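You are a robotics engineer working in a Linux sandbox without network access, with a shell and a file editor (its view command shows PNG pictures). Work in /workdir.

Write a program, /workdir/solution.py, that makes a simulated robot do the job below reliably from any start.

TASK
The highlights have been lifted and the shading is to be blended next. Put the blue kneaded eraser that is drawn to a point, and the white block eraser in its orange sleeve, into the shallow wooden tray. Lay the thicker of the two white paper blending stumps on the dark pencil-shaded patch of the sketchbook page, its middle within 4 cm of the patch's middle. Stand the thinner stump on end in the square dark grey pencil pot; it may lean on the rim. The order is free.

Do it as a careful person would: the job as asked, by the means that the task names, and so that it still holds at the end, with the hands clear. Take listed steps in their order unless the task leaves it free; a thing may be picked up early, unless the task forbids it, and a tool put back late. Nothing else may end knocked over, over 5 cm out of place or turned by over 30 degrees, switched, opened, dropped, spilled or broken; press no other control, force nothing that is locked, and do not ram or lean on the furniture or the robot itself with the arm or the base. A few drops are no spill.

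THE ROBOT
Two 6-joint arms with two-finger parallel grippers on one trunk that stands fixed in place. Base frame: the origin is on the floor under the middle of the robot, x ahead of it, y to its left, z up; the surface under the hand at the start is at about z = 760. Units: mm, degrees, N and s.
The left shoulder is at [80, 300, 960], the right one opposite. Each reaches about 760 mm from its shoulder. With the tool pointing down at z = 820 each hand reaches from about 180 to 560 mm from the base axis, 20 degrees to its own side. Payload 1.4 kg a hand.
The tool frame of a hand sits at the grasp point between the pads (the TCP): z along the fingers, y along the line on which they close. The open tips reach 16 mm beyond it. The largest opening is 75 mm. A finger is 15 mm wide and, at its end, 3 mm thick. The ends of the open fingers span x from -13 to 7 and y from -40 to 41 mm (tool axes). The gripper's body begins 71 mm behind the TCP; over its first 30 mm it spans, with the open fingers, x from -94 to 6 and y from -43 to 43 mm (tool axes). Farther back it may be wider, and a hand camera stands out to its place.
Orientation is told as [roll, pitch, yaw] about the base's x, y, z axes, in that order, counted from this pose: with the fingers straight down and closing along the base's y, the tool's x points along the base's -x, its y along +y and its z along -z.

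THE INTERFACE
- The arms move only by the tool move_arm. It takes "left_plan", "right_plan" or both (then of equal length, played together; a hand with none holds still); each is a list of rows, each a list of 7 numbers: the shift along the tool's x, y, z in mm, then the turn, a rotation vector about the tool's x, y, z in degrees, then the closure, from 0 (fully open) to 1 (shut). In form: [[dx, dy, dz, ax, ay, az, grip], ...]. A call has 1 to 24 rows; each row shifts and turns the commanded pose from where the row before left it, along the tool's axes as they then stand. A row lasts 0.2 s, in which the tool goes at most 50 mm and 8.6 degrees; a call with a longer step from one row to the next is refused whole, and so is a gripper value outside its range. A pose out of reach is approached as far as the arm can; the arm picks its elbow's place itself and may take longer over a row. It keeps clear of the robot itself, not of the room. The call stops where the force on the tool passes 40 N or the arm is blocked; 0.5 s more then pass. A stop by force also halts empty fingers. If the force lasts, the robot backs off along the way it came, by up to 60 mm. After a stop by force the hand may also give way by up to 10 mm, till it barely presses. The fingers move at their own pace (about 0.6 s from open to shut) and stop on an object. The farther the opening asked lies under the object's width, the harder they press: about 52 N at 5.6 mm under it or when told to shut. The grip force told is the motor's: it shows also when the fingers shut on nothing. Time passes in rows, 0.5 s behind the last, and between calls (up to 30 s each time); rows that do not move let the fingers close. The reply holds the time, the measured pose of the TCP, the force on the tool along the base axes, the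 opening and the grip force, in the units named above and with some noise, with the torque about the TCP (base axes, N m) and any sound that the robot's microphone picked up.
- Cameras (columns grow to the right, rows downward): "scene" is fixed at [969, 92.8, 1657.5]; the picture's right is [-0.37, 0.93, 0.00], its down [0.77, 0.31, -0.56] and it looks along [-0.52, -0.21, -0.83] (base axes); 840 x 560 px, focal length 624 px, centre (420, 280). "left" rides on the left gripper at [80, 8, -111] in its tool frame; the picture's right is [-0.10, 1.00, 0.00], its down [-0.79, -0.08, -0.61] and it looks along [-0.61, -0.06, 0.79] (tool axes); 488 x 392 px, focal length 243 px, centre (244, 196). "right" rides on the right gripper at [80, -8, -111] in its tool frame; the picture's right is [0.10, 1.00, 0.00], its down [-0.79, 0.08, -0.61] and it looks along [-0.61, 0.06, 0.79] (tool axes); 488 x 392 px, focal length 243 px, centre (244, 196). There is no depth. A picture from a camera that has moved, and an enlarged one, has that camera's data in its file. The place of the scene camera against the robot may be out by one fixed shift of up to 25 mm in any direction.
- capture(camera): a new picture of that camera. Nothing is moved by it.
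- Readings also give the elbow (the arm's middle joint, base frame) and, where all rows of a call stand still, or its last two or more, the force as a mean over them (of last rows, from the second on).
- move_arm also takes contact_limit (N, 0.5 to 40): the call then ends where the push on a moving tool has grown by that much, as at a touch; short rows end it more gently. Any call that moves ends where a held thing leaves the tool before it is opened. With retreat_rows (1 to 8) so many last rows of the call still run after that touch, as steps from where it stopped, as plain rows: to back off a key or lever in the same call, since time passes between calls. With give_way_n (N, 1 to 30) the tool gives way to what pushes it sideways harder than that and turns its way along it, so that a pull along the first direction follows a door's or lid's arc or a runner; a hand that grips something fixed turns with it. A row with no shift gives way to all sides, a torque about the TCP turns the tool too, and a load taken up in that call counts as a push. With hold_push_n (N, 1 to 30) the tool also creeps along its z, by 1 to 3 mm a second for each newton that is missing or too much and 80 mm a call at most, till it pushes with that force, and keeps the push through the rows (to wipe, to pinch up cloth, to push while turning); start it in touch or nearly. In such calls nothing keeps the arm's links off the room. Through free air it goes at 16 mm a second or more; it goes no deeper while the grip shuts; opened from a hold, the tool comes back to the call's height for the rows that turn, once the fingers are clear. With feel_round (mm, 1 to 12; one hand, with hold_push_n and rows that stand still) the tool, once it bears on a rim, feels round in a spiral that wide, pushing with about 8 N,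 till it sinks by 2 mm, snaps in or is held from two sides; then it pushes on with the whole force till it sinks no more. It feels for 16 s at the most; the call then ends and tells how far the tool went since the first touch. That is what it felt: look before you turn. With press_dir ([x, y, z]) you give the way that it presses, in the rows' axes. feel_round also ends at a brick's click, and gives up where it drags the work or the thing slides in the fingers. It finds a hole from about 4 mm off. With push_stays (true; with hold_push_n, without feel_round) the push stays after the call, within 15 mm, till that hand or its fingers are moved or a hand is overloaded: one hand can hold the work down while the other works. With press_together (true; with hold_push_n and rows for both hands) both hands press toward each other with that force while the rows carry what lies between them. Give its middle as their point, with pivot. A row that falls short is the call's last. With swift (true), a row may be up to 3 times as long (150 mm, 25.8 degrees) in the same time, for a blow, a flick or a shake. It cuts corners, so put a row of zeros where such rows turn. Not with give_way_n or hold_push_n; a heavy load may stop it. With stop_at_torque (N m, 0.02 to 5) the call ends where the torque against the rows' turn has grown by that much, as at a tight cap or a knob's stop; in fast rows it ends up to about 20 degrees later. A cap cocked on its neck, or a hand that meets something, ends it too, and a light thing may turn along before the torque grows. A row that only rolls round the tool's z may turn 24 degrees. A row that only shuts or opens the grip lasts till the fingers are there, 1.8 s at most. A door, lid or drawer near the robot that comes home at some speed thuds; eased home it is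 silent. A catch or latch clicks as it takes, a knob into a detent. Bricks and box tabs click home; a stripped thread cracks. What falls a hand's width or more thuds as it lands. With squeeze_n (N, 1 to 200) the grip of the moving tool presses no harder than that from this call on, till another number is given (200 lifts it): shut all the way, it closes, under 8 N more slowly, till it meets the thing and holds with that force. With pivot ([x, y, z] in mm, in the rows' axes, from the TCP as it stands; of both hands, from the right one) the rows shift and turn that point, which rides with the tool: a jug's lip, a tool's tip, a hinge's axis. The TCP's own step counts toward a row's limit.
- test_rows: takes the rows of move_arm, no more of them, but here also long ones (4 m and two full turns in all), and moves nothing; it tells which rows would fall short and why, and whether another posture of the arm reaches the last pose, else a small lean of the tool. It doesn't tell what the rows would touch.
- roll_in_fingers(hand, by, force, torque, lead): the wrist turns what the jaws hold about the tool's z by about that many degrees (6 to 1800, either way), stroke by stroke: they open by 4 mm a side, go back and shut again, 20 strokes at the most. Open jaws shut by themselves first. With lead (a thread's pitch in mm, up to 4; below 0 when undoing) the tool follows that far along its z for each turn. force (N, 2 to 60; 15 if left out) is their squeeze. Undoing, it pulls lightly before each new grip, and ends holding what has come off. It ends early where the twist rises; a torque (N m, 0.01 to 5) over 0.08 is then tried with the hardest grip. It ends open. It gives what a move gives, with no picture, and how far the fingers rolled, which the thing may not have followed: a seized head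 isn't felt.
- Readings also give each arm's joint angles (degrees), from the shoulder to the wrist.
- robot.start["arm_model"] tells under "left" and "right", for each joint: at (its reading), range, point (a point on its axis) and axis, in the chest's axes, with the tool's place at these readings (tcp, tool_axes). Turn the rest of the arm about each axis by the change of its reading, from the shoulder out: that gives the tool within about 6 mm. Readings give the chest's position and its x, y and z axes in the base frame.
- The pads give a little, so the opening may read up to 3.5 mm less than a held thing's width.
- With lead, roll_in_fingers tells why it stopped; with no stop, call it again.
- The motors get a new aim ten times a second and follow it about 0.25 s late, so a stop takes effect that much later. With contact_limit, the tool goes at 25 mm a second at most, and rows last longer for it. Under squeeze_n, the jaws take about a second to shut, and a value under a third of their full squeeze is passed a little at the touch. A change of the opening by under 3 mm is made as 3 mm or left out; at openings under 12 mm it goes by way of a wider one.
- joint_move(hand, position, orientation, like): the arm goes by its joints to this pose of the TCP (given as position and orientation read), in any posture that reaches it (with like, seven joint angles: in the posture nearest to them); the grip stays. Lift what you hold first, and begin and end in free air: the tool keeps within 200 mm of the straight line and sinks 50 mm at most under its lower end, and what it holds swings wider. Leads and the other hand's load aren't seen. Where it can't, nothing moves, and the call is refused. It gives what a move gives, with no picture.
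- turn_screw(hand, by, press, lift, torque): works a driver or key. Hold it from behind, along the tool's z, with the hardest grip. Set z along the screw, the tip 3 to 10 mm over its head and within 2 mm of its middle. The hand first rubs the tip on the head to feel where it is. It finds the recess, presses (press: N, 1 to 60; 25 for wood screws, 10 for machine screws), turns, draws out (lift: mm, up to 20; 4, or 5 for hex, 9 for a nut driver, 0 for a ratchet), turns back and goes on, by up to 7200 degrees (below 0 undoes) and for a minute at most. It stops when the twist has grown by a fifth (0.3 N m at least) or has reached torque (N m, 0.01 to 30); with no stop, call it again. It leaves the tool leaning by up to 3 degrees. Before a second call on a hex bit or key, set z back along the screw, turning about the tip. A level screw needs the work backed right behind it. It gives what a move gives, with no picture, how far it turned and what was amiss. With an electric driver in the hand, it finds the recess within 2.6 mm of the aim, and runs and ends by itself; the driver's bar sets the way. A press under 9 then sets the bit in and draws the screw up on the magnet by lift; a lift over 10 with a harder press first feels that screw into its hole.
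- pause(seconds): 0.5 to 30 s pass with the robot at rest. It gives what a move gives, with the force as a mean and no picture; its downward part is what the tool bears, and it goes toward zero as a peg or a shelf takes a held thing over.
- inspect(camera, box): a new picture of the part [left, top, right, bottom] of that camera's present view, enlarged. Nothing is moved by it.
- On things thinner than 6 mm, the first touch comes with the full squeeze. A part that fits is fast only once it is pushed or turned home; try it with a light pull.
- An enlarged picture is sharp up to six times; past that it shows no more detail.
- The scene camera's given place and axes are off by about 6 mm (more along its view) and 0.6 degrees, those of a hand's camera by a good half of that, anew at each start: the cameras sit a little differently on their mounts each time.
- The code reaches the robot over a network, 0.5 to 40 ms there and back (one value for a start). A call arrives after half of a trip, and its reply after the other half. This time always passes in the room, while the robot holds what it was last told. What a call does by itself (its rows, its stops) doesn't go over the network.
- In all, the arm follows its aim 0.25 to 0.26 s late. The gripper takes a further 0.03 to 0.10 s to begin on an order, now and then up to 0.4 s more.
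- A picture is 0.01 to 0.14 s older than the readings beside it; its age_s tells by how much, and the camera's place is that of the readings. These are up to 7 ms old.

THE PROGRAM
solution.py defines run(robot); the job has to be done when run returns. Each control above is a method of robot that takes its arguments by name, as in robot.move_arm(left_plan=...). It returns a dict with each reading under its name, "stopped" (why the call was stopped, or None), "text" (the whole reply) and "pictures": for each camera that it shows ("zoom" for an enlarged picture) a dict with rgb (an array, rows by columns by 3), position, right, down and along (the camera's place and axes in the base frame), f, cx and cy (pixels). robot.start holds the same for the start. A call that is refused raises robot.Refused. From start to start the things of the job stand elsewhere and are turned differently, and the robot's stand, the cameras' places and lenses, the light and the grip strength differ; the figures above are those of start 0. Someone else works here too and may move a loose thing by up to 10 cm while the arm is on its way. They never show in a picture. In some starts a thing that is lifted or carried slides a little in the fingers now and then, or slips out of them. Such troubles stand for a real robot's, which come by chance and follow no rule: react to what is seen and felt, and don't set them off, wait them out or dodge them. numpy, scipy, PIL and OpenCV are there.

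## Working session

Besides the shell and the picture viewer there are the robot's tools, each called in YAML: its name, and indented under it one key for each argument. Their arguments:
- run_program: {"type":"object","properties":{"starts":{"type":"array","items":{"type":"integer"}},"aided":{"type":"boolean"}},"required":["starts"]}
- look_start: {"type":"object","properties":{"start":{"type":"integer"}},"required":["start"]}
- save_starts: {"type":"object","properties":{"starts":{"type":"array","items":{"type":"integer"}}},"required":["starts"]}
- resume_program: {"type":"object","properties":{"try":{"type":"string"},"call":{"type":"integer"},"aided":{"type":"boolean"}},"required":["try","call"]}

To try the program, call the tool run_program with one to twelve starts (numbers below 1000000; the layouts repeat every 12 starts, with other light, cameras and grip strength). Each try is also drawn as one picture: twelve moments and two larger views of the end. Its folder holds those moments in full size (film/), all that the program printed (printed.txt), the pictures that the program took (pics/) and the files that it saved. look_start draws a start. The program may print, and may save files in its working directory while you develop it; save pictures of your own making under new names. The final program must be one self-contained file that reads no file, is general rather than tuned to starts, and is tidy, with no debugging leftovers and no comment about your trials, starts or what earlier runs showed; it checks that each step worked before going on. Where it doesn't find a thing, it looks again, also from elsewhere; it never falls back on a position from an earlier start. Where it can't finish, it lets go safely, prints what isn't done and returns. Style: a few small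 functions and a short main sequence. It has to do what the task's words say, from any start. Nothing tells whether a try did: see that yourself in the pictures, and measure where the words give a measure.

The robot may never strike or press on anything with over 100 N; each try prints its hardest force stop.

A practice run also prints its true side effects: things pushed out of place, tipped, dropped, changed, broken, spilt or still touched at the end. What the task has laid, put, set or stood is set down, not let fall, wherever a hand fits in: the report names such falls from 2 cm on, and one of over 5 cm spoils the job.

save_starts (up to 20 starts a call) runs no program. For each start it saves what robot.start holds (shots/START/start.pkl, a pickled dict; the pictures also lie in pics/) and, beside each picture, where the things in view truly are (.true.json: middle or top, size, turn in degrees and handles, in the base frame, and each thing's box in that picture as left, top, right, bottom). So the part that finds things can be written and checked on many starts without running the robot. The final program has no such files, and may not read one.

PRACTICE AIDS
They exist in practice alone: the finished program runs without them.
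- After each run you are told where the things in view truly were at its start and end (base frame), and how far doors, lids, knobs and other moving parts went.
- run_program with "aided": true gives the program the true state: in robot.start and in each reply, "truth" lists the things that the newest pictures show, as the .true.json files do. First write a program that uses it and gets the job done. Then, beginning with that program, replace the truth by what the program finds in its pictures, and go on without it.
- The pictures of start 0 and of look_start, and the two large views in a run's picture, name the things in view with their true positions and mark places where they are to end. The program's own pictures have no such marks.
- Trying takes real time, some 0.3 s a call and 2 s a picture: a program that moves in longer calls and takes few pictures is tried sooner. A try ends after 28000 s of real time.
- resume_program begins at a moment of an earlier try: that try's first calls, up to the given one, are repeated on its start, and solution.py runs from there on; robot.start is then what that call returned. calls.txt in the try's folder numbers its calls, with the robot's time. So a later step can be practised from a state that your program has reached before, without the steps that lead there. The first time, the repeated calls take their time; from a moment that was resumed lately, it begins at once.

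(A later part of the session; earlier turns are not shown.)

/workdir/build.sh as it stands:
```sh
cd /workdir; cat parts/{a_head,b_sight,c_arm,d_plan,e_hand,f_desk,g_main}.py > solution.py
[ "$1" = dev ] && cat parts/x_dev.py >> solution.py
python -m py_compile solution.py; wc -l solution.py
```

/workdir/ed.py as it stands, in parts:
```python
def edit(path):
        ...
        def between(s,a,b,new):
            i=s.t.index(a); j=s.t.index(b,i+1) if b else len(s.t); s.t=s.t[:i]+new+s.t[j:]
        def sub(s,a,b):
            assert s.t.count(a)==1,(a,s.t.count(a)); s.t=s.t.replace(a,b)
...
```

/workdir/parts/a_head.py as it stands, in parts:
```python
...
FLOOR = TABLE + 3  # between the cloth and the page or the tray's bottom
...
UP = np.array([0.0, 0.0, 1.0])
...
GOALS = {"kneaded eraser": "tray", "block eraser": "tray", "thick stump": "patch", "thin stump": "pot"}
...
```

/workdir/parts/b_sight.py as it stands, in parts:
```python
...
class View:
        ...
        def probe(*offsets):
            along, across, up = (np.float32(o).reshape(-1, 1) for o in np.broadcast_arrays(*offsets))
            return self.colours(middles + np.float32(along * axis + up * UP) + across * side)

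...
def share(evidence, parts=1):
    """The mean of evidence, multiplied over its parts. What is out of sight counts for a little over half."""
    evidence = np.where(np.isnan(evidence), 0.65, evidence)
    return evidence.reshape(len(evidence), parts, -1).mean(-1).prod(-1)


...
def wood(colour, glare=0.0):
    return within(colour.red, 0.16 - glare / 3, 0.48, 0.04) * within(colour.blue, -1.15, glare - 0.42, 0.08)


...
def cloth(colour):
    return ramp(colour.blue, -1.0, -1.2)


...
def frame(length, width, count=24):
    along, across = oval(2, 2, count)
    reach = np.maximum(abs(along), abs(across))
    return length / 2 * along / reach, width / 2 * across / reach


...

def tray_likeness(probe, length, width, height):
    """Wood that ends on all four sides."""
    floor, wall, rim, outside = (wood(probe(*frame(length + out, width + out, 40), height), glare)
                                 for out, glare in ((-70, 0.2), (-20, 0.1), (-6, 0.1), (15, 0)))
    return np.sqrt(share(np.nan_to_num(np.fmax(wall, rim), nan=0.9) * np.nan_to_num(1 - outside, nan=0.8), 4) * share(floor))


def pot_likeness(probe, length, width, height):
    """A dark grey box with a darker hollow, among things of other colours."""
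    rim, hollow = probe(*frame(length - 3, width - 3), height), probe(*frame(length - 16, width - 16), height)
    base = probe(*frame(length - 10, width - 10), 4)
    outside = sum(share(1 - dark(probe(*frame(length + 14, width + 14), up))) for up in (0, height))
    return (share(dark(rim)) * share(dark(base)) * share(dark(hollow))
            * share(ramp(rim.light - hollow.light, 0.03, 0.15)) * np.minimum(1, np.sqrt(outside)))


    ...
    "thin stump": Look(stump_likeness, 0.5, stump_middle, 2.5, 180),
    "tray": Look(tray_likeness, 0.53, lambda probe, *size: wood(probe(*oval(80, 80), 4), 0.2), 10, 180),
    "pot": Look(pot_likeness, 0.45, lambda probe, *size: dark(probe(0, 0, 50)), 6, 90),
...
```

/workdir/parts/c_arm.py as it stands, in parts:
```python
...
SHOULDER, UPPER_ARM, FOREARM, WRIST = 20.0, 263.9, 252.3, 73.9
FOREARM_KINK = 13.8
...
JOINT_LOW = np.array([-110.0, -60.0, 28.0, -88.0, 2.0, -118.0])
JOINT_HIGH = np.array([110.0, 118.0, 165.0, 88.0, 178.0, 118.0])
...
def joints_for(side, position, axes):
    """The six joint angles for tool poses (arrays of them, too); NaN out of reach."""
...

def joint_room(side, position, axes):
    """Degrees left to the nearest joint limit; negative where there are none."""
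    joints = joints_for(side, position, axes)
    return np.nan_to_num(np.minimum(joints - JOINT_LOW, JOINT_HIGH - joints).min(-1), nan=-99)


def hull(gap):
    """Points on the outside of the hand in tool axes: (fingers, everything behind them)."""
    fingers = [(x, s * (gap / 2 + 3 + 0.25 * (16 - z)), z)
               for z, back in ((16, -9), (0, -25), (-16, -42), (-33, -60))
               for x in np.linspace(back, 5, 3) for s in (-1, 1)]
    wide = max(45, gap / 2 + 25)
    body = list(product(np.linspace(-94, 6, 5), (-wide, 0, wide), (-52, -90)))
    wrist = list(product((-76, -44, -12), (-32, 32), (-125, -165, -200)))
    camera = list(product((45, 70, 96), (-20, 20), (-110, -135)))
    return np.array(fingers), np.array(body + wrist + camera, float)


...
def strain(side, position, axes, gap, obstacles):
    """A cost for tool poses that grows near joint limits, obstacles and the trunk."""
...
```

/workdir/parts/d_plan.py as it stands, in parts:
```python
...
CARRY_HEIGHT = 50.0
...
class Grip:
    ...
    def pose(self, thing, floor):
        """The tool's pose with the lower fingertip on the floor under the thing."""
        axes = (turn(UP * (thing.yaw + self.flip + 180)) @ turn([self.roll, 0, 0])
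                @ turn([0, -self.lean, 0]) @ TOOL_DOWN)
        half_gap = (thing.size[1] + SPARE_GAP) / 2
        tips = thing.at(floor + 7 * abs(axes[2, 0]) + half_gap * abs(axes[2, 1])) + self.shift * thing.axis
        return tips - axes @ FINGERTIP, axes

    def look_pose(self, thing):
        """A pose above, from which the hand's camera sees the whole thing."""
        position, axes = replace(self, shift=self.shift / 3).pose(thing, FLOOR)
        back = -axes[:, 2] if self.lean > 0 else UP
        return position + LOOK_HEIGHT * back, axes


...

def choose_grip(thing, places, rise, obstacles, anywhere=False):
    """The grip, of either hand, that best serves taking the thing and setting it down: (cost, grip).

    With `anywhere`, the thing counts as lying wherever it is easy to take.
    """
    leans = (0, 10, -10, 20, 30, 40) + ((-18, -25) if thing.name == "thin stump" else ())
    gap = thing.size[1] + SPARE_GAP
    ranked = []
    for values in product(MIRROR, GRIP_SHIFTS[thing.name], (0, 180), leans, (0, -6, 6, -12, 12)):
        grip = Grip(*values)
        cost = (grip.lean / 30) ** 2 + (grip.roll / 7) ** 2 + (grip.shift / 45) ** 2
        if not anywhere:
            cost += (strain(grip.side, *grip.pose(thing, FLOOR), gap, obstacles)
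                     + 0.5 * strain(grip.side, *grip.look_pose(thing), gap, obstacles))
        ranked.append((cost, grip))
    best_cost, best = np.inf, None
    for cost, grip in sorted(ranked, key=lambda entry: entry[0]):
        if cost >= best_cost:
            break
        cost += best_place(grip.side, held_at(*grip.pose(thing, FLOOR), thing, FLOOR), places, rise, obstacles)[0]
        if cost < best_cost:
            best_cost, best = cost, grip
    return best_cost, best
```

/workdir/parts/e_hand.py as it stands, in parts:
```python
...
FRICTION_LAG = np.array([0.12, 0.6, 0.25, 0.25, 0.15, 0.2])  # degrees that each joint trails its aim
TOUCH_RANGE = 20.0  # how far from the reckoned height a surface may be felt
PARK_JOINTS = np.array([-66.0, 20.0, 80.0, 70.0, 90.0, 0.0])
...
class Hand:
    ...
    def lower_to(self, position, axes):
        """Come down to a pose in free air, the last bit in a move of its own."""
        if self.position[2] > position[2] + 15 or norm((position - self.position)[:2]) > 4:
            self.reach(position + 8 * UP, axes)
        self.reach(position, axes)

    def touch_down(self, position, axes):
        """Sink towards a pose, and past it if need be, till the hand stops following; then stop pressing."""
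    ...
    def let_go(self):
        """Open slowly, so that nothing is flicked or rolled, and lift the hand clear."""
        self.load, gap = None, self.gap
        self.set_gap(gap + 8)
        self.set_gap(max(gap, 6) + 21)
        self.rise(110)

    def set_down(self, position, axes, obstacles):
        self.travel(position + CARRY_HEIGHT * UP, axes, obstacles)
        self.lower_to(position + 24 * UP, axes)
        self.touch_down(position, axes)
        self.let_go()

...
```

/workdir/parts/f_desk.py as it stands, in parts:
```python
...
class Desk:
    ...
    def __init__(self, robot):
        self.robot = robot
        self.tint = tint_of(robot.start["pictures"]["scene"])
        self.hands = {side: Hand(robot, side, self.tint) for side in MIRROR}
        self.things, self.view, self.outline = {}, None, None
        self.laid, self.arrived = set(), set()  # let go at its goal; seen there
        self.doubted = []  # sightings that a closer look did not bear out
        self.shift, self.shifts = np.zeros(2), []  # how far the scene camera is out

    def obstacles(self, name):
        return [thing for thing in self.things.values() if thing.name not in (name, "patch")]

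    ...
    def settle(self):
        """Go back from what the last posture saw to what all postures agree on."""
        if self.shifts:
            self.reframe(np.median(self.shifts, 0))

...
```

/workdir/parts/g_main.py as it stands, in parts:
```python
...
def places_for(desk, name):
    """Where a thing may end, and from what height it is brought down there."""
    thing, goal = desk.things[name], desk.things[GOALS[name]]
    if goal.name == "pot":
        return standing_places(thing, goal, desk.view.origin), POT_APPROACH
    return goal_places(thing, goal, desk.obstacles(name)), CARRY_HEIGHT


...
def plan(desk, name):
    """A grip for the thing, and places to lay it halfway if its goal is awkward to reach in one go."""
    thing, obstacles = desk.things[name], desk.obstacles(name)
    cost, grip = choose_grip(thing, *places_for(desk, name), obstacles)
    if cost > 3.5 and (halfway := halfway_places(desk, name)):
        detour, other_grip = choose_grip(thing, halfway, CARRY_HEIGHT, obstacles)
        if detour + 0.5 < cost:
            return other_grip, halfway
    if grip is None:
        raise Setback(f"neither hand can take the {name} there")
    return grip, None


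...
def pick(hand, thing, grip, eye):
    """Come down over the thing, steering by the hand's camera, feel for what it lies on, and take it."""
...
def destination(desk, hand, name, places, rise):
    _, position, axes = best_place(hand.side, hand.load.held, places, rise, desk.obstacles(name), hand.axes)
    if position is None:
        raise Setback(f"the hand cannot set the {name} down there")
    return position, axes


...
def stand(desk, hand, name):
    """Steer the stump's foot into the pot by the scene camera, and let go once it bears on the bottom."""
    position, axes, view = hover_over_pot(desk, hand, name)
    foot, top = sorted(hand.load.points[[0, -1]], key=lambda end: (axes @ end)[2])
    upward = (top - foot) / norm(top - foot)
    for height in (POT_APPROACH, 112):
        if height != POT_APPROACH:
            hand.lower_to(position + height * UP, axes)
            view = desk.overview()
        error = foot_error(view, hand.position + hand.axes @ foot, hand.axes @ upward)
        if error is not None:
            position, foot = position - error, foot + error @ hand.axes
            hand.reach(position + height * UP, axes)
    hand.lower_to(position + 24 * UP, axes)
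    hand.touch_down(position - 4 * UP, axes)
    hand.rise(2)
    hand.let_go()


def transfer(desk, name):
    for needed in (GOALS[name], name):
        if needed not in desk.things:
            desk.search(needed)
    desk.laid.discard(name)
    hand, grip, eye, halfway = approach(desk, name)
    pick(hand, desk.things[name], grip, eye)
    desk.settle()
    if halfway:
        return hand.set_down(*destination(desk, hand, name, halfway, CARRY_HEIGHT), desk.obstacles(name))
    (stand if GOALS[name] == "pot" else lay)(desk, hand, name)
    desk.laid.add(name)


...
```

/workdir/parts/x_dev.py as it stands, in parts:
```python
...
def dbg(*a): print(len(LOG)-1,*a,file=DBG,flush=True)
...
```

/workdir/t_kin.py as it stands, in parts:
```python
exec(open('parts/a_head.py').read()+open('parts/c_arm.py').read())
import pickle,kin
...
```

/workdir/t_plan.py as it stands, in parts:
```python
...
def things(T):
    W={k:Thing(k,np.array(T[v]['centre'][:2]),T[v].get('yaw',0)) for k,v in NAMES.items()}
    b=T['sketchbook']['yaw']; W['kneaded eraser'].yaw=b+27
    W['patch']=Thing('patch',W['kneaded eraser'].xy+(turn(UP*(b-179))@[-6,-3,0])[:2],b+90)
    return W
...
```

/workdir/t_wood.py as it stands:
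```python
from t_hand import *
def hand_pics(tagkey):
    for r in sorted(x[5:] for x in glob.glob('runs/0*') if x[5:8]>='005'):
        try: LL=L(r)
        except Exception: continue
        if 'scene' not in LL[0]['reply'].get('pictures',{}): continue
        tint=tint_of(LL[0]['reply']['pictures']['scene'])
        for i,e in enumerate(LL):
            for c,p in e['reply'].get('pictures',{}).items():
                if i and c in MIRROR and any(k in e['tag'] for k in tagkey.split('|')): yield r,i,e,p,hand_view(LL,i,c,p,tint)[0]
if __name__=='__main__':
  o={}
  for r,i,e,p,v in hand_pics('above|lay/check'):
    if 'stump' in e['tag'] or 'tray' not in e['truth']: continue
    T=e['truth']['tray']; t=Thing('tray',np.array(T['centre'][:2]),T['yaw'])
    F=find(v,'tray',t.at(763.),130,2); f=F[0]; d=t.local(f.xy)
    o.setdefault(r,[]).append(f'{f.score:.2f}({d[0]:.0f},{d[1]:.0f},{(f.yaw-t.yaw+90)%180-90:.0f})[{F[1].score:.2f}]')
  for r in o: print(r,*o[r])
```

View /workdir/v/ab.png

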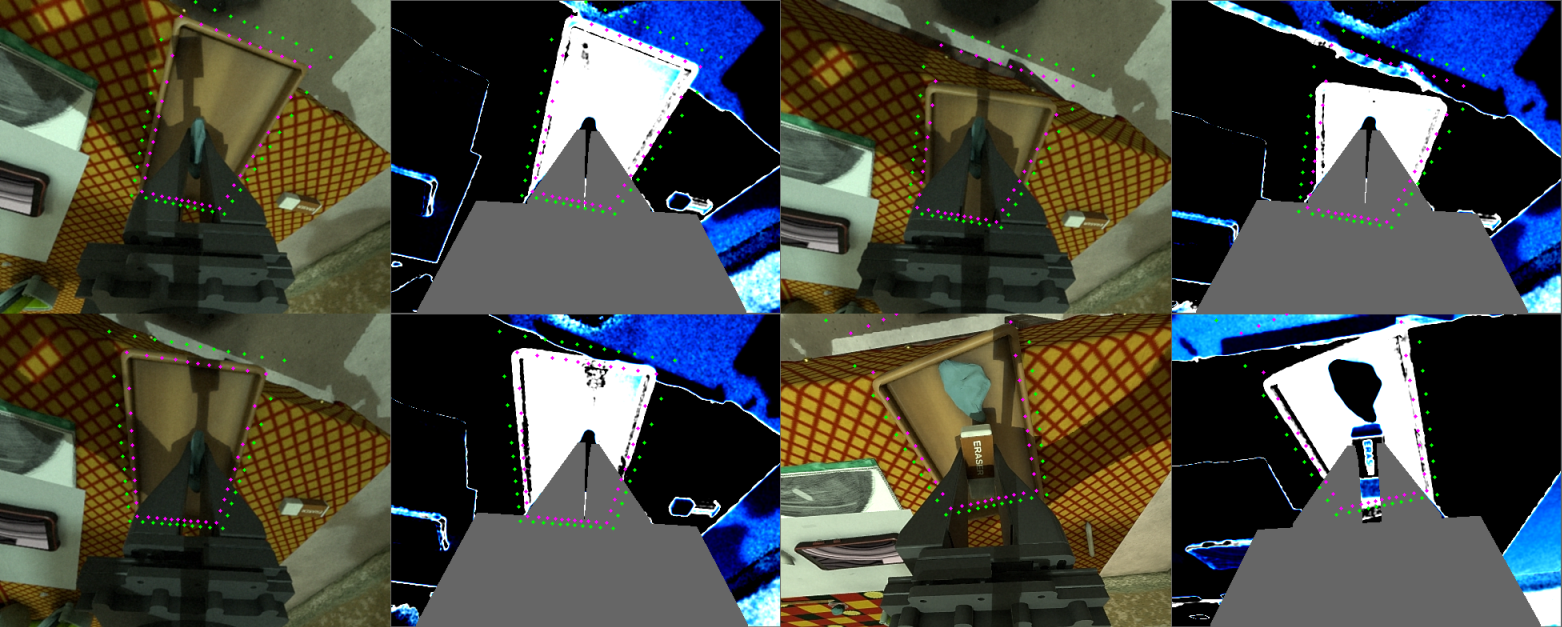

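```bash
cd /workdir && python - <<'E'
from ed import edit
with edit('parts/b_sight.py') as e:
    e.between('def tray_likeness','def pot_likeness','''def tray_likeness(probe, length, width, height):
    """Wood that ends on all four sides, with no cloth showing inside."""
    def ring(out):
        return probe(*frame(length + out, width + out, 32), height)

    rim = np.nan_to_num(np.fmax(wood(ring(-6), 0.1), wood(ring(-20), 0.1)), nan=0.9)
    outside = np.nan_to_num(1 - wood(ring(15)), nan=0.8)
    inside = np.nan_to_num(1 - cloth(ring(-42)), nan=1)
    return np.sqrt(share(rim * outside * inside, 4) * share(np.fmax(wood(ring(-42), 0.2), wood(ring(-80), 0.2))))


''')
    e.sub("4), 0.2), 10, 180)","4), 0.2), 7, 180)")
with edit('parts/c_arm.py') as e:
    e.between('def joint_room','def hull','''def joint_room(side, position, axes):
    """Degrees left to the nearest joint limit, where 1.5 mm of reach count as one; negative where there are none."""
    joints = joints_for(side, position, axes)
    span, longest = ((UPPER_ARM + FOREARM) * np.cos(np.radians(elbow - FOREARM_KINK) / 2)
                     for elbow in (joints[..., 2], JOINT_LOW[2]))
    room = np.minimum(joints - JOINT_LOW, JOINT_HIGH - joints).min(-1)
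    return np.nan_to_num(np.minimum(room, (longest - span) / 1.5), nan=-99)


''')
with edit('parts/d_plan.py') as e:
    e.sub("def choose_grip(thing, places, rise, obstacles, anywhere=False):","def choose_grip(thing, places, rise, obstacles, failed=(), anywhere=False):")
    e.sub('''    With `anywhere`, the thing''','''    Grips like those that have failed cost more. With `anywhere`, the thing''')
    e.sub('''        if not anywhere:
            cost += (strain(grip.side, *grip.pose(thing, FLOOR), gap, obstacles)
                     + 0.5 * strain(grip.side, *grip.look_pose(thing), gap, obstacles))
''','''        cost += 0.5 * sum((other.side, other.flip, other.lean) == (grip.side, grip.flip, grip.lean) for other in failed)
        if not anywhere:
            position, axes = grip.pose(thing, FLOOR)
            stations = np.array([position, position + CARRY_HEIGHT * UP, grip.look_pose(thing)[0]])
            cost += strain(grip.side, stations, axes[None], gap, obstacles) @ [1, 0.25, 0.25]
''')
with edit('parts/e_hand.py') as e:
    e.sub("TOUCH_RANGE = 20.0","TOUCH_RANGE = 32.0")
    e.sub('''        self.lower_to(position + 24 * UP, axes)
        self.touch_down(position, axes)
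        self.let_go()''','''        self.lower_to(position + 28 * UP, axes)
        self.touch_down(position, axes)
        self.let_go()''')
with edit('parts/f_desk.py') as e:
    e.sub('''        self.shift, self.shifts''','''        self.tried = {name: [] for name in GOALS}  # grips that have not brought a thing to its goal
        self.shift, self.shifts''')
with edit('parts/g_main.py') as e:
    e.sub("choose_grip(thing, *places_for(desk, name), obstacles)\n","choose_grip(thing, *places_for(desk, name), obstacles, desk.tried[name])\n")
    e.sub("halfway, CARRY_HEIGHT, obstacles)","halfway, CARRY_HEIGHT, obstacles, desk.tried[name])")
    e.sub('''    pick(hand, desk.things[name], grip, eye)
    desk.settle()
    if halfway:
        return hand.set_down(*destination(desk, hand, name, halfway, CARRY_HEIGHT), desk.obstacles(name))
    (stand if GOALS[name] == "pot" else lay)(desk, hand, name)
    desk.laid.add(name)
''','''    desk.tried[name].append(grip)
    pick(hand, desk.things[name], grip, eye)
    desk.settle()
    if halfway:
        hand.set_down(*destination(desk, hand, name, halfway, CARRY_HEIGHT), desk.obstacles(name))
        desk.tried[name].clear()
    else:
        (stand if GOALS[name] == "pot" else lay)(desk, hand, name)
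        desk.laid.add(name)
''')
    e.sub("hand.lower_to(position + 24 * UP, axes)\n    hand.touch_down(position - 4","hand.lower_to(position + 32 * UP, axes)\n    hand.touch_down(position - 4")
E
python t_wood.py; python t_scene.py tray | awk '{printf "%s %s ", $3,$NF}'; echo; python t_survey.py | grep -v set
```

```text
005_start0 0.63(-9,17,-3)[0.38] 0.72(-5,5,2)[0.47]
005_start3 0.76(11,-5,-0)[0.43] 0.71(-14,6,-1)[0.48]
005_start4 0.76(-5,-2,3)[0.49]
008_start1 0.69(-2,-26,-0)[0.46] 0.70(-20,-9,-6)[0.42]
008_start2 0.73(6,-11,-2)[0.46] 0.62(-31,22,-3)[0.44]
008_start4 0.80(-8,2,-1)[0.37] 0.73(-5,-1,1)[0.48]
008_start5 0.74(6,-16,-2)[0.46] 0.62(-13,12,-0)[0.40]
008_start7 0.73(-3,-5,0)[0.47] 0.67(23,-4,2)[0.32]
008_start9 0.65(45,9,-4)[0.39] 0.74(-5,-17,-0)[0.49]
010_start20 0.76(-4,2,3)[0.48] 0.68(-3,8,4)[0.46] 0.73(5,2,4)[0.49] 0.67(-13,-1,-1)[0.50]
010_start21 0.75(2,1,-1)[0.48] 0.74(-2,-14,1)[0.49]
0.99 1.1s 1.00 0.9s 0.98 0.9s 1.00 1.1s 0.94 0.9s 1.00 1.1s 1.00 1.1s 1.00 0.9s 1.00 0.8s 1.00 0.9s 0.97 0.9s 0.99 0.8s 
   0.0 right -4 0 0 0 0s   0.2 left -10 180 0 0 1s   0.0 right 0 180 0 0 1s   inf left 20 0 30 0 RELAY 2.1 [385. 149. 779.] 5s
   0.0 right -4 180 0 0 0s   0.1 left 10 0 0 0 0s   0.0 right 0 180 0 0 1s   1.9 left 42 180 0 0 2s
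   0.0 right -4 180 0 0 0s   0.1 left 10 0 0 0 1s   0.0 right 0 180 0 0 1s   4.5 left -42 180 30 -6 6s
   0.0 right -4 180 0 0 0s   0.0 left 0 180 0 0 1s   0.0 right 0 180 0 0 1s   2.2 left 42 180 -10 0 3s
   1.3 left -4 180 30 0 0s   0.0 right 0 180 0 0 1s   4.6 right 45 0 40 0 3s   2.1 left -42 0 -10 0 2s
   0.0 right -4 180 0 0 0s   0.1 left -10 180 0 0 1s   0.0 right 0 180 0 0 1s   2.3 left -42 0 0 0 3s
   0.0 right -4 180 0 0 0s   0.2 left -10 180 0 0 1s   0.0 right 0 180 0 0 1s   1.9 left 42 180 0 0 2s
   0.0 right -4 0 0 0 0s   0.2 left 0 0 10 0 1s   0.0 right 0 180 0 0 1s   6.3 left 20 0 20 0 RELAY 2.2 [349. -59. 780.] 6s
   0.0 right -4 180 0 0 0s   0.1 left -10 180 0 0 1s   0.0 right 0 180 0 0 1s   inf left -20 180 10 0 RELAY 2.0 [463. 196. 780.] 5s
   0.6 right -4 0 -10 0 0s   0.1 left 0 0 0 0 1s   0.3 right 0 180 10 0 1s   3.4 left -42 0 0 6 2s
   0.5 right -4 0 20 0 0s   0.1 left 0 0 0 0 1s   0.0 right 0 180 0 0 1s   1.9 left 42 180 0 0 3s
   0.0 right -4 180 0 0 0s   0.1 left -10 180 0 0 1s   0.0 right 0 180 0 0 1s   1.8 left -42 0 0 0 3s
```

```bash
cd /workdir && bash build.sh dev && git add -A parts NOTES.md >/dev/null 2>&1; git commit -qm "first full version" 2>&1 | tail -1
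```

```text
1112 solution.py
bash: line 87: git: command not found
```

run_program:
  starts: [22,23,24,25,26,27,28,29]
  aided: true

```text
start 22: the program ran to its end; ended at 261 s after 199 calls; force stops 0; side effects: none; picture: runs/011_start22/film.png
truly, at the start (base frame, mm): pointed kneaded eraser middle [384.0, -95.0, 772.0]; wooden tool tray middle [436.0, 92.0, 769.0], turned 1.0 degrees; white block eraser middle [392.0, 249.0, 766.0], turned 127.0 degrees; thick blending stump middle [460.0, -220.0, 771.0], turned -180.0 degrees; sketchbook middle [499.0, -214.0, 763.0], turned 179.0 degrees; thin blending stump middle [471.0, 248.0, 764.0], turned 66.0 degrees; pencil pot middle [683.0, 173.0, 809.0], turned -69.0 degrees; pencil shaving middle [315.0, -373.0, 761.0], turned -180.0 degrees; phone volume key middle [477.0, -138.0, 771.0], slid to -0.0 (shut 0.0, open 1.0); thin paper sheet middle [555.0, -210.0, 765.0], its own corners [[709.0, -4.0, 764.0], [432.0, 15.0, 765.0], [401.0, -422.0, 765.0], [680.0, -414.0, 765.0]], 100% lying open; mobile phone middle [516.0, -99.0, 771.0], turned 179.0 degrees; plain wooden pencil middle [724.0, -339.0, 763.0], turned 85.0 degrees; yellow pencil middle [680.0, -498.0, 764.0], turned -108.0 degrees; dark green pencil middle [701.0, -485.0, 764.0], turned -102.0 degrees; sketchbook cover middle [482.0, -644.0, 763.0], turned to 0.0 degrees (shut 180.0, open 0.0); round kneaded eraser middle [779.0, -296.0, 769.0]
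truly, at the end (base frame, mm): pointed kneaded eraser middle [401.0, 92.0, 770.0]; wooden tool tray middle [436.0, 91.0, 769.0], turned 1.0 degrees; white block eraser middle [463.0, 85.0, 770.0], turned 166.0 degrees; thick blending stump middle [388.0, -108.0, 771.0], turned -97.0 degrees; sketchbook middle [499.0, -214.0, 763.0], turned 179.0 degrees; thin blending stump middle [697.0, 200.0, 824.0], turned 72.0 degrees; pencil pot middle [683.0, 174.0, 809.0], turned -69.0 degrees; sketchbook cover middle [482.0, -644.0, 763.0], turned to -0.0 degrees (shut 180.0, open 0.0)
truly, parts that move: phone volume key slides from 0 (shut) to 1 (open) mm: -0 at the start, -0 to -0 on the way, -0 at the end; sketchbook cover turns from 180 (shut) to 0 (open) degrees: 0 at the start, 0 to 0 on the way, -0 at the end; plain ear cup turns from 0 (shut) to 95 (open) degrees: 0 at the start, 0 to 0 on the way, 0 at the end; keyed ear cup turns from 0 (shut) to 95 (open) degrees: 0 at the start, 0 to 0 on the way, 0 at the end; phone power key slides from 0 (shut) to 1 (open) mm: -0 at the start, -0 to -0 on the way, -0 at the end
The kneaded eraser is at the tray.
The block eraser is at the tray.
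The thick stump is at the patch.
The thin stump is at the pot.

start 23: the program ran to its end; ended at 652 s after 404 calls; force stops 0; side effects: none; picture: runs/011_start23/film.png
truly, at the start (base frame, mm): pointed kneaded eraser middle [334.0, -95.0, 772.0]; wooden tool tray middle [352.0, 100.0, 769.0], turned 168.0 degrees; white block eraser middle [322.0, 255.0, 766.0], turned -96.0 degrees; thick blending stump middle [410.0, -220.0, 771.0], turned -180.0 degrees; sketchbook middle [449.0, -214.0, 763.0], turned 179.0 degrees; thin blending stump middle [418.0, 259.0, 764.0], turned -67.0 degrees; pencil pot middle [705.0, 109.0, 809.0], turned -42.0 degrees; thin paper sheet middle [505.0, -210.0, 765.0], its own corners [[659.0, -4.0, 764.0], [382.0, 15.0, 765.0], [351.0, -422.0, 765.0], [630.0, -414.0, 765.0]], 100% lying open; phone volume key middle [427.0, -138.0, 771.0], slid to -0.0 (shut 0.0, open 1.0); phone power key middle [427.0, -110.0, 771.0], slid to -0.0 (shut 0.0, open 1.0); mobile phone middle [466.0, -99.0, 771.0], turned 179.0 degrees; plain wooden pencil middle [674.0, -339.0, 763.0], turned 85.0 degrees; yellow pencil middle [630.0, -498.0, 764.0], turned -108.0 degrees; dark green pencil middle [651.0, -485.0, 764.0], turned -102.0 degrees; round kneaded eraser middle [729.0, -296.0, 769.0]; clear wrapper middle [733.0, -302.0, 761.0], its own corners [[752.0, -286.0, 760.0], [714.0, -277.0, 760.0], [715.0, -319.0, 761.0], [756.0, -323.0, 762.0]], 100% lying open
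truly, at the end (base frame, mm): pointed kneaded eraser middle [321.0, 108.0, 774.0]; wooden tool tray middle [352.0, 100.0, 769.0], turned 168.0 degrees; white block eraser middle [322.0, 255.0, 766.0], turned -96.0 degrees; thick blending stump middle [336.0, -103.0, 771.0], turned -94.0 degrees; sketchbook middle [449.0, -214.0, 763.0], turned 179.0 degrees; thin blending stump middle [730.0, 99.0, 828.0], turned -33.0 degrees; pencil pot middle [705.0, 109.0, 809.0], turned -42.0 degrees; sketchbook cover middle [432.0, -644.0, 763.0], turned to -0.0 degrees (shut 180.0, open 0.0)
truly, parts that move: phone volume key slides from 0 (shut) to 1 (open) mm: -0 at the start, -0 to -0 on the way, -0 at the end; phone power key slides from 0 (shut) to 1 (open) mm: -0 at the start, -0 to -0 on the way, -0 at the end; sketchbook cover turns from 180 (shut) to 0 (open) degrees: 0 at the start, 0 to 0 on the way, -0 at the end; plain ear cup turns from 0 (shut) to 95 (open) degrees: 0 at the start, 0 to 0 on the way, 0 at the end; headphones power key slides from 0 (shut) to 1 (open) mm: -0 at the start, -0 to -0 on the way, -0 at the end; keyed ear cup turns from 0 (shut) to 95 (open) degrees: 0 at the start, 0 to 0 on the way, 0 at the end
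Setback with the kneaded eraser: the kneaded eraser is not where it was
Setback with the kneaded eraser: the kneaded eraser is not where it was
Setback with the block eraser: the block eraser is not where it was
Setback with the block eraser: the fingers did not close on the block eraser
Setback with the block eraser: the fingers did not close on the block eraser
Setback with the kneaded eraser: the kneaded eraser is nowhere to be seen
Setback with the kneaded eraser: the kneaded eraser is nowhere to be seen
Setback with the kneaded eraser: the kneaded eraser is nowhere to be seen
Setback with the block eraser: the fingers did not close on the block eraser
Setback with the block eraser: a pose is out of reach
Setback with the block eraser: the block eraser is not where it was
Not done: the kneaded eraser is not at the tray.
Not done: the block eraser is not at the tray.
The thick stump is at the patch.
The thin stump is at the pot.

start 24: the program ran to its end; ended at 312 s after 234 calls; force stops 0; side effects: none; picture: runs/011_start24/film.png
truly, at the start (base frame, mm): pointed kneaded eraser middle [384.0, -195.0, 772.0]; wooden tool tray middle [338.0, 7.0, 769.0], turned -3.0 degrees; white block eraser middle [468.0, 132.0, 766.0], turned -78.0 degrees; thick blending stump middle [460.0, -320.0, 771.0], turned -180.0 degrees; sketchbook middle [499.0, -314.0, 763.0], turned 179.0 degrees; thin blending stump middle [638.0, 151.0, 764.0], turned -36.0 degrees; pencil pot middle [717.0, 5.0, 809.0], turned 10.0 degrees; phone volume key middle [477.0, -238.0, 771.0], slid to -0.0 (shut 0.0, open 1.0); mobile phone middle [516.0, -199.0, 771.0], turned 179.0 degrees; thin paper sheet middle [555.0, -310.0, 765.0], its own corners [[709.0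, -104.0, 764.0], [432.0, -85.0, 765.0], [401.0, -522.0, 765.0], [680.0, -514.0, 765.0]], 100% lying open; plain wooden pencil middle [724.0, -439.0, 763.0], turned 85.0 degrees; white eraser chip middle [752.0, -166.0, 762.0], turned -180.0 degrees; round kneaded eraser middle [779.0, -396.0, 769.0]; clear wrapper middle [783.0, -402.0, 761.0], its own corners [[802.0, -386.0, 760.0], [764.0, -377.0, 760.0], [765.0, -419.0, 761.0], [806.0, -423.0, 762.0]], 100% lying open; yellow pencil middle [680.0, -598.0, 764.0], turned -108.0 degrees; dark green pencil middle [701.0, -585.0, 764.0], turned -102.0 degrees
truly, at the end (base frame, mm): pointed kneaded eraser middle [361.0, 33.0, 769.0]; wooden tool tray middle [340.0, 10.0, 769.0], turned -4.0 degrees; white block eraser middle [293.0, 14.0, 770.0], turned -33.0 degrees; thick blending stump middle [387.0, -204.0, 771.0], turned -94.0 degrees; sketchbook middle [499.0, -314.0, 763.0], turned 179.0 degrees; thin blending stump middle [699.0, -6.0, 825.0], turned -156.0 degrees; pencil pot middle [717.0, 5.0, 809.0], turned 10.0 degrees; pencil shaving middle [315.0, -473.0, 761.0], turned -180.0 degrees; sketchbook cover middle [482.0, -744.0, 763.0], turned to -0.0 degrees (shut 180.0, open 0.0)
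truly, parts that move: phone volume key slides from 0 (shut) to 1 (open) mm: -0 at the start, -0 to -0 on the way, -0 at the end; sketchbook cover turns from 180 (shut) to 0 (open) degrees: 0 at the start, 0 to 0 on the way, -0 at the end; plain ear cup turns from 0 (shut) to 95 (open) degrees: 0 at the start, 0 to 0 on the way, 0 at the end; keyed ear cup turns from 0 (shut) to 95 (open) degrees: 0 at the start, 0 to 0 on the way, 0 at the end; phone power key slides from 0 (shut) to 1 (open) mm: -0 at the start, -0 to -0 on the way, -0 at the end; headphones power key slides from 0 (shut) to 1 (open) mm: -0 at the start, -0 to -0 on the way, -0 at the end
The kneaded eraser is at the tray.
The block eraser is at the tray.
The thick stump is at the patch.
The thin stump is at the pot.

start 25: the program ran to its end; ended at 264 s after 205 calls; force stops 0; side effects: none; picture: runs/011_start25/film.png
truly, at the start (base frame, mm): pointed kneaded eraser middle [384.0, -195.0, 772.0]; wooden tool tray middle [387.0, 6.0, 769.0], turned -160.0 degrees; white block eraser middle [440.0, 185.0, 766.0], turned -153.0 degrees; thick blending stump middle [460.0, -320.0, 771.0], turned -180.0 degrees; sketchbook middle [499.0, -314.0, 763.0], turned 179.0 degrees; thin blending stump middle [420.0, 240.0, 764.0], turned 8.0 degrees; pencil pot middle [584.0, 50.0, 809.0], turned 125.0 degrees; phone volume key middle [477.0, -238.0, 771.0], slid to -0.0 (shut 0.0, open 1.0); mobile phone middle [516.0, -199.0, 771.0], turned 179.0 degrees; thin paper sheet middle [555.0, -310.0, 765.0], its own corners [[709.0, -104.0, 764.0], [432.0, -85.0, 765.0], [401.0, -522.0, 765.0], [680.0, -514.0, 765.0]], 100% lying open; pencil shaving middle [315.0, -473.0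, 761.0], turned -180.0 degrees; plain wooden pencil middle [724.0, -439.0, 763.0], turned 85.0 degrees; round kneaded eraser middle [779.0, -396.0, 769.0]; clear wrapper middle [783.0, -402.0, 761.0], its own corners [[802.0, -386.0, 760.0], [764.0, -377.0, 760.0], [765.0, -419.0, 761.0], [806.0, -423.0, 762.0]], 100% lying open; yellow pencil middle [680.0, -598.0, 764.0], turned -108.0 degrees; dark green pencil middle [701.0, -585.0, 764.0], turned -102.0 degrees
truly, at the end (base frame, mm): pointed kneaded eraser middle [349.0, 12.0, 771.0]; wooden tool tray middle [386.0, 8.0, 769.0], turned -160.0 degrees; white block eraser middle [415.0, 23.0, 770.0], turned -133.0 degrees; thick blending stump middle [388.0, -211.0, 771.0], turned -91.0 degrees; sketchbook middle [499.0, -314.0, 763.0], turned 179.0 degrees; thin blending stump middle [591.0, 79.0, 824.0], turned 90.0 degrees; pencil pot middle [584.0, 50.0, 809.0], turned 125.0 degrees; pencil shaving middle [315.0, -473.0, 761.0], turned -180.0 degrees; sketchbook cover middle [482.0, -744.0, 763.0], turned to -0.0 degrees (shut 180.0, open 0.0)
truly, parts that move: phone volume key slides from 0 (shut) to 1 (open) mm: -0 at the start, -0 to -0 on the way, -0 at the end; sketchbook cover turns from 180 (shut) to 0 (open) degrees: 0 at the start, 0 to 0 on the way, -0 at the end; plain ear cup turns from 0 (shut) to 95 (open) degrees: 0 at the start, 0 to 0 on the way, 0 at the end; keyed ear cup turns from 0 (shut) to 95 (open) degrees: 0 at the start, 0 to 0 on the way, 0 at the end; phone power key slides from 0 (shut) to 1 (open) mm: -0 at the start, -0 to -0 on the way, -0 at the end; headphones power key slides from 0 (shut) to 1 (open) mm: -0 at the start, -0 to -0 on the way, -0 at the end
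The kneaded eraser is at the tray.
The block eraser is at the tray.
The thick stump is at the patch.
The thin stump is at the pot.

start 26: the program ran to its end; ended at 500 s after 316 calls; force stops 0; side effects: none; picture: runs/011_start26/film.png
truly, at the start (base frame, mm): pointed kneaded eraser middle [334.0, -195.0, 772.0]; wooden tool tray middle [361.0, 20.0, 769.0], turned 177.0 degrees; white block eraser middle [393.0, 166.0, 766.0], turned -122.0 degrees; thick blending stump middle [410.0, -320.0, 771.0], turned -180.0 degrees; sketchbook middle [449.0, -314.0, 763.0], turned 179.0 degrees; thin blending stump middle [525.0, 109.0, 764.0], turned 10.0 degrees; pencil pot middle [557.0, 22.0, 809.0], turned -121.0 degrees; phone volume key middle [427.0, -238.0, 771.0], slid to -0.0 (shut 0.0, open 1.0); phone power key middle [427.0, -210.0, 771.0], slid to -0.0 (shut 0.0, open 1.0); thin paper sheet middle [505.0, -310.0, 765.0], its own corners [[659.0, -104.0, 764.0], [382.0, -85.0, 765.0], [351.0, -522.0, 765.0], [630.0, -514.0, 765.0]], 100% lying open; mobile phone middle [466.0, -199.0, 771.0], turned 179.0 degrees; plain wooden pencil middle [674.0, -439.0, 763.0], turned 85.0 degrees; round kneaded eraser middle [729.0, -396.0, 769.0]; clear wrapper middle [733.0, -402.0, 761.0], its own corners [[752.0, -386.0, 760.0], [714.0, -377.0, 760.0], [715.0, -419.0, 761.0], [756.0, -423.0, 762.0]], 100% lying open; headphones power key middle [761.0, -202.0, 831.0], slid to -0.0 (shut 0.0, open 1.0); keyed ear cup middle [771.0, -222.0, 800.0], turned to 0.0 degrees (shut 0.0, open 95.0)
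truly, at the end (base frame, mm): pointed kneaded eraser middle [301.0, 5.0, 772.0]; wooden tool tray middle [361.0, 19.0, 769.0], turned 178.0 degrees; white block eraser middle [321.0, 17.0, 773.0], turned -164.0 degrees; thick blending stump middle [340.0, -201.0, 771.0], turned -89.0 degrees; sketchbook middle [449.0, -314.0, 763.0], turned 179.0 degrees; thin blending stump middle [550.0, 53.0, 824.0], turned -74.0 degrees; pencil pot middle [557.0, 22.0, 809.0], turned -121.0 degrees; sketchbook cover middle [432.0, -744.0, 763.0], turned to -0.0 degrees (shut 180.0, open 0.0)
truly, parts that move: phone volume key slides from 0 (shut) to 1 (open) mm: -0 at the start, -0 to -0 on the way, -0 at the end; phone power key slides from 0 (shut) to 1 (open) mm: -0 at the start, -0 to -0 on the way, -0 at the end; headphones power key slides from 0 (shut) to 1 (open) mm: -0 at the start, -0 to -0 on the way, -0 at the end; keyed ear cup turns from 0 (shut) to 95 (open) degrees: 0 at the start, 0 to 0 on the way, 0 at the end; sketchbook cover turns from 180 (shut) to 0 (open) degrees: 0 at the start, 0 to 0 on the way, -0 at the end; plain ear cup turns from 0 (shut) to 95 (open) degrees: 0 at the start, 0 to 0 on the way, 0 at the end
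Setback with the kneaded eraser: the kneaded eraser is not where it was
Setback with the kneaded eraser: the kneaded eraser is nowhere to be seen
Setback with the kneaded eraser: the kneaded eraser is not where it was
Setback with the kneaded eraser: the kneaded eraser is nowhere to be seen
Setback with the kneaded eraser: the kneaded eraser is nowhere to be seen
Not done: the kneaded eraser is not at the tray.
The block eraser is at the tray.
The thick stump is at the patch.
The thin stump is at the pot.

start 27: the program ran to its end; ended at 282 s after 213 calls; force stops 0; side effects: none; picture: runs/011_start27/film.png
truly, at the start (base frame, mm): pointed kneaded eraser middle [384.0, -145.0, 772.0]; wooden tool tray middle [370.0, 74.0, 769.0], turned -37.0 degrees; white block eraser middle [428.0, 275.0, 766.0], turned 58.0 degrees; thick blending stump middle [460.0, -270.0, 771.0], turned -180.0 degrees; sketchbook middle [499.0, -264.0, 763.0], turned 179.0 degrees; thin blending stump middle [519.0, 221.0, 764.0], turned -73.0 degrees; pencil pot middle [628.0, 69.0, 809.0], turned -22.0 degrees; phone volume key middle [477.0, -188.0, 771.0], slid to -0.0 (shut 0.0, open 1.0); thin paper sheet middle [555.0, -260.0, 765.0], its own corners [[709.0, -54.0, 764.0], [432.0, -35.0, 765.0], [401.0, -472.0, 765.0], [680.0, -464.0, 765.0]], 100% lying open; mobile phone middle [516.0, -149.0, 771.0], turned 179.0 degrees; plain wooden pencil middle [724.0, -389.0, 763.0], turned 85.0 degrees; yellow pencil middle [680.0, -548.0, 764.0], turned -108.0 degrees; dark green pencil middle [701.0, -535.0, 764.0], turned -102.0 degrees; sketchbook cover middle [482.0, -694.0, 763.0], turned to 0.0 degrees (shut 180.0, open 0.0)
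truly, at the end (base frame, mm): pointed kneaded eraser middle [328.0, 88.0, 770.0]; wooden tool tray middle [370.0, 74.0, 769.0], turned -37.0 degrees; white block eraser middle [396.0, 53.0, 770.0], turned -22.0 degrees; thick blending stump middle [386.0, -152.0, 771.0], turned -96.0 degrees; sketchbook middle [499.0, -264.0, 763.0], turned 179.0 degrees; thin blending stump middle [660.0, 80.0, 826.0], turned -148.0 degrees; pencil pot middle [628.0, 69.0, 809.0], turned -22.0 degrees; sketchbook cover middle [482.0, -694.0, 763.0], turned to -0.0 degrees (shut 180.0, open 0.0)
truly, parts that move: phone volume key slides from 0 (shut) to 1 (open) mm: -0 at the start, -0 to -0 on the way, -0 at the end; sketchbook cover turns from 180 (shut) to 0 (open) degrees: 0 at the start, 0 to 0 on the way, -0 at the end; plain ear cup turns from 0 (shut) to 95 (open) degrees: 0 at the start, 0 to 0 on the way, 0 at the end; keyed ear cup turns from 0 (shut) to 95 (open) degrees: 0 at the start, 0 to 0 on the way, 0 at the end; phone power key slides from 0 (shut) to 1 (open) mm: -0 at the start, -0 to -0 on the way, -0 at the end
Setback with the thick stump: the thick stump is not where it was
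The kneaded eraser is at the tray.
The block eraser is at the tray.
The thick stump is at the patch.
The thin stump is at the pot.

start 28: the program ran to its end; ended at 829 s after 437 calls; force stops 0; side effects: none; picture: runs/011_start28/film.png
truly, at the start (base frame, mm): pointed kneaded eraser middle [613.0, 102.0, 773.0]; wooden tool tray middle [462.0, -117.0, 769.0], turned 82.0 degrees; white block eraser middle [330.0, -84.0, 766.0], turned -16.0 degrees; thick blending stump middle [685.0, -25.0, 771.0], turned 178.0 degrees; sketchbook middle [724.0, -20.0, 763.0], turned 177.0 degrees; thin blending stump middle [223.0, -17.0, 764.0], turned 106.0 degrees; pencil pot middle [439.0, 175.0, 809.0], turned -91.0 degrees; plain ear cup middle [580.0, 299.0, 801.0], turned to 0.0 degrees (shut 0.0, open 95.0); folding headphones middle [618.0, 312.0, 784.0], turned -90.0 degrees; white eraser chip middle [616.0, 252.0, 762.0], turned -90.0 degrees; keyed ear cup middle [672.0, 321.0, 800.0], turned to 0.0 degrees (shut 0.0, open 95.0); sketchbook cover middle [693.0, -450.0, 755.0], turned to -2.0 degrees (shut 180.0, open 0.0); mobile phone middle [745.0, 94.0, 771.0], turned 177.0 degrees; eraser case lid middle [697.0, 580.0, 787.0], turned to -0.0 degrees (shut 0.0, open 120.0); eraser case middle [700.0, 580.0, 773.0], turned -90.0 degrees
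truly, at the end (base frame, mm): pointed kneaded eraser middle [494.0, -59.0, 771.0]; wooden tool tray middle [462.0, -117.0, 769.0], turned 82.0 degrees; white block eraser middle [478.0, -71.0, 776.0], turned -68.0 degrees; thick blending stump middle [685.0, -25.0, 771.0], turned 178.0 degrees; sketchbook middle [725.0, -21.0, 763.0], turned 177.0 degrees; pencil pot middle [439.0, 175.0, 809.0], turned -91.0 degrees
truly, parts that move: plain ear cup turns from 0 (shut) to 95 (open) degrees: 0 at the start, 0 to 0 on the way, 0 at the end; keyed ear cup turns from 0 (shut) to 95 (open) degrees: 0 at the start, 0 to 0 on the way, 0 at the end; sketchbook cover turns from 180 (shut) to 0 (open) degrees: -2 at the start, -2 to -2 on the way, -2 at the end; eraser case lid turns from 0 (shut) to 120 (open) degrees: -0 at the start, -0 to -0 on the way, -0 at the end; phone volume key slides from 0 (shut) to 1 (open) mm: -0 at the start, -0 to -0 on the way, -0 at the end; headphones power key slides from 0 (shut) to 1 (open) mm: -0 at the start, -0 to -0 on the way, -0 at the end; phone power key slides from 0 (shut) to 1 (open) mm: -0 at the start, -0 to -0 on the way, -0 at the end
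Setback with the kneaded eraser: the kneaded eraser does not stay within reach
Setback with the kneaded eraser: the kneaded eraser is not where it was
Setback with the thick stump: neither hand can take the thick stump there
Setback with the thick stump: neither hand can take the thick stump there
Setback with the thick stump: neither hand can take the thick stump there
Setback with the thin stump: the fingers did not close on the thin stump
Setback with the thin stump: the thin stump does not stay within reach
Setback with the kneaded eraser: the kneaded eraser is nowhere to be seen
Setback with the kneaded eraser: the kneaded eraser is nowhere to be seen
Setback with the kneaded eraser: the kneaded eraser is nowhere to be seen
Setback with the thick stump: neither hand can take the thick stump there
Setback with the thick stump: neither hand can take the thick stump there
Setback with the thick stump: neither hand can take the thick stump there
Setback with the thin stump: the thin stump is not where it was
Setback with the thin stump: the fingers did not close on the thin stump
Setback with the thin stump: the fingers did not close on the thin stump
Not done: the kneaded eraser is not at the tray.
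The block eraser is at the tray.
Not done: the thick stump is not at the patch.
Not done: the thin stump is not at the pot.

start 29: the program ran to its end; ended at 482 s after 311 calls; force stops 0; side effects: none; picture: runs/011_start29/film.png
truly, at the start (base frame, mm): pointed kneaded eraser middle [384.0, -145.0, 772.0]; wooden tool tray middle [420.0, 30.0, 769.0], turned -180.0 degrees; white block eraser middle [427.0, 144.0, 766.0], turned -76.0 degrees; thick blending stump middle [460.0, -270.0, 771.0], turned 180.0 degrees; sketchbook middle [499.0, -264.0, 763.0], turned 179.0 degrees; thin blending stump middle [519.0, 163.0, 764.0], turned 57.0 degrees; pencil pot middle [625.0, 118.0, 809.0], turned 105.0 degrees; phone volume key middle [477.0, -188.0, 771.0], slid to -0.0 (shut 0.0, open 1.0); thin paper sheet middle [555.0, -260.0, 765.0], its own corners [[709.0, -54.0, 764.0], [432.0, -35.0, 765.0], [401.0, -472.0, 765.0], [680.0, -464.0, 765.0]], 100% lying open; mobile phone middle [516.0, -149.0, 771.0], turned 179.0 degrees; plain wooden pencil middle [724.0, -389.0, 763.0], turned 85.0 degrees; yellow pencil middle [680.0, -548.0, 764.0], turned -108.0 degrees; dark green pencil middle [701.0, -535.0, 764.0], turned -102.0 degrees; round kneaded eraser middle [779.0, -346.0, 769.0]; clear wrapper middle [783.0, -352.0, 761.0], its own corners [[802.0, -336.0, 760.0], [764.0, -327.0, 760.0], [765.0, -369.0, 761.0], [806.0, -373.0, 762.0]], 100% lying open; sketchbook cover middle [482.0, -694.0, 763.0], turned to 0.0 degrees (shut 180.0, open 0.0)
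truly, at the end (base frame, mm): pointed kneaded eraser middle [373.0, 62.0, 770.0]; wooden tool tray middle [420.0, 31.0, 769.0], turned 180.0 degrees; white block eraser middle [383.0, 33.0, 772.0], turned -22.0 degrees; thick blending stump middle [390.0, -166.0, 771.0], turned -90.0 degrees; sketchbook middle [499.0, -264.0, 763.0], turned 179.0 degrees; thin blending stump middle [651.0, 103.0, 824.0], turned -32.0 degrees; pencil pot middle [625.0, 118.0, 809.0], turned 105.0 degrees; sketchbook cover middle [482.0, -694.0, 763.0], turned to -0.0 degrees (shut 180.0, open 0.0)
truly, parts that move: phone volume key slides from 0 (shut) to 1 (open) mm: -0 at the start, -0 to -0 on the way, -0 at the end; sketchbook cover turns from 180 (shut) to 0 (open) degrees: 0 at the start, 0 to 0 on the way, -0 at the end; headphones power key slides from 0 (shut) to 1 (open) mm: -0 at the start, -0 to -0 on the way, -0 at the end; plain ear cup turns from 0 (shut) to 95 (open) degrees: 0 at the start, 0 to 0 on the way, 0 at the end; keyed ear cup turns from 0 (shut) to 95 (open) degrees: 0 at the start, 0 to 0 on the way, 0 at the end; phone power key slides from 0 (shut) to 1 (open) mm: -0 at the start, -0 to -0 on the way, -0 at the end
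Setback with the kneaded eraser: the kneaded eraser is not where it was
Setback with the kneaded eraser: the kneaded eraser is nowhere to be seen
Setback with the kneaded eraser: the kneaded eraser is not where it was
Setback with the kneaded eraser: the kneaded eraser is nowhere to be seen
Setback with the kneaded eraser: the kneaded eraser is nowhere to be seen
Not done: the kneaded eraser is not at the tray.
The block eraser is at the tray.
The thick stump is at the patch.
The thin stump is at the pot.
```

```bash
cd /workdir; cat > lgv.sh <<'E'
# usage: lgv.sh run from to
awk -v a=$2 -v b=$3 '$1>=a && $1<=b' /workdir/runs/$1/dbg.txt | grep -v 'sight survey' | sed -E 's/headp[^|]*\|//; s/patch [^|]*\|//; s/pot [0-9][^|]*\|//; s/\{.centre.: //; s/, .foot_top.*//' | cut -c1-${4:-170}
E
bash lgv.sh 011_start23 0 190
```

```text
6 survey [0. 0.] [] tray 1.00 (6,-20,-0)|knead 1.00 (-1,21,0)|block 1.00 (-22,-4,-3)|thick 0.81 (14,-15,0)|thin  1.00 (-22,6,-0)
6 plan kneaded eraser left -4 0 0 0 
9  sight check knead 1.00 (-19,-16,0)
13  sight pick knead 1.00 (-19,-13,0)
16  sight pick knead 1.00 (-19,-10,0)
22  touch [ 2. -3. 12.] 49.0
30  touch [-0. -1. -0.] 49.0
33  gap 9.9
35  sight check tray 0.80 (-2,12,-3)
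54  touch [-1.  0.  2.] 7.8
63 survey [ -1. -37.] [] tray 1.00 (-1,16,-1)|block 1.00 (15,-1,-3)|thick 0.81 (15,22,0)|thin  1.00 (12,-10,-0)
75 plan kneaded eraser left -4 0 10 0 
80  sight check None
80  sight check None
80 SETBACK the kneaded eraser is not where it was
86 survey [ -1. -37.] [] tray 1.00 (-1,16,-1)|block 1.00 (15,-1,-3)|thick 0.81 (15,22,0)|thin  1.00 (12,-10,-0)
100 plan kneaded eraser left -4 0 -10 0 
105  sight check None
105  sight check None
105 SETBACK the kneaded eraser is not where it was
111 survey [ -1. -37.] [] tray 0.99 (-1,16,-1)|block 1.00 (15,-1,-3)|thick 0.82 (15,22,0)|thin  1.00 (13,-10,-0)
111 plan block eraser left 0 180 0 0 
114  sight check None
114  sight check None
114 SETBACK the block eraser is not where it was
120 survey [ -1. -37.] [] tray 0.99 (-1,16,-1)|block 0.70 (295,172,9)|thick 0.81 (15,22,0)|thin  1.00 (12,-10,-0)
120 plan block eraser right 0 180 10 0 
123  sight check block 0.61 (269,199,-6)
123 plan block eraser right -10 180 10 0 
125  sight check block 0.69 (267,199,-12)
129  sight pick block 0.58 (269,202,-32)
132  sight pick None
138  touch [ 2.  1. 14.] 46.0
146  touch [3. 2. 0.] 46.0
148 SETBACK the fingers did not close on the block eraser
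157 survey [ -1. -36.] [] tray 0.99 (-1,14,-1)|block 0.70 (293,174,8)|thick 0.81 (15,20,0)|thin  1.00 (11,-9,-0)
157 plan block eraser right 0 180 0 0 
160  sight check block 0.62 (269,199,-6)
160 plan block eraser right 0 180 20 0 
162  sight check block 0.70 (271,166,5)
166  sight pick None
169  sight pick None
174  touch [ 2.  1. 15.] 45.3
183  touch [2. 1. 0.] 45.3
185 SETBACK the fingers did not close on the block eraser
```

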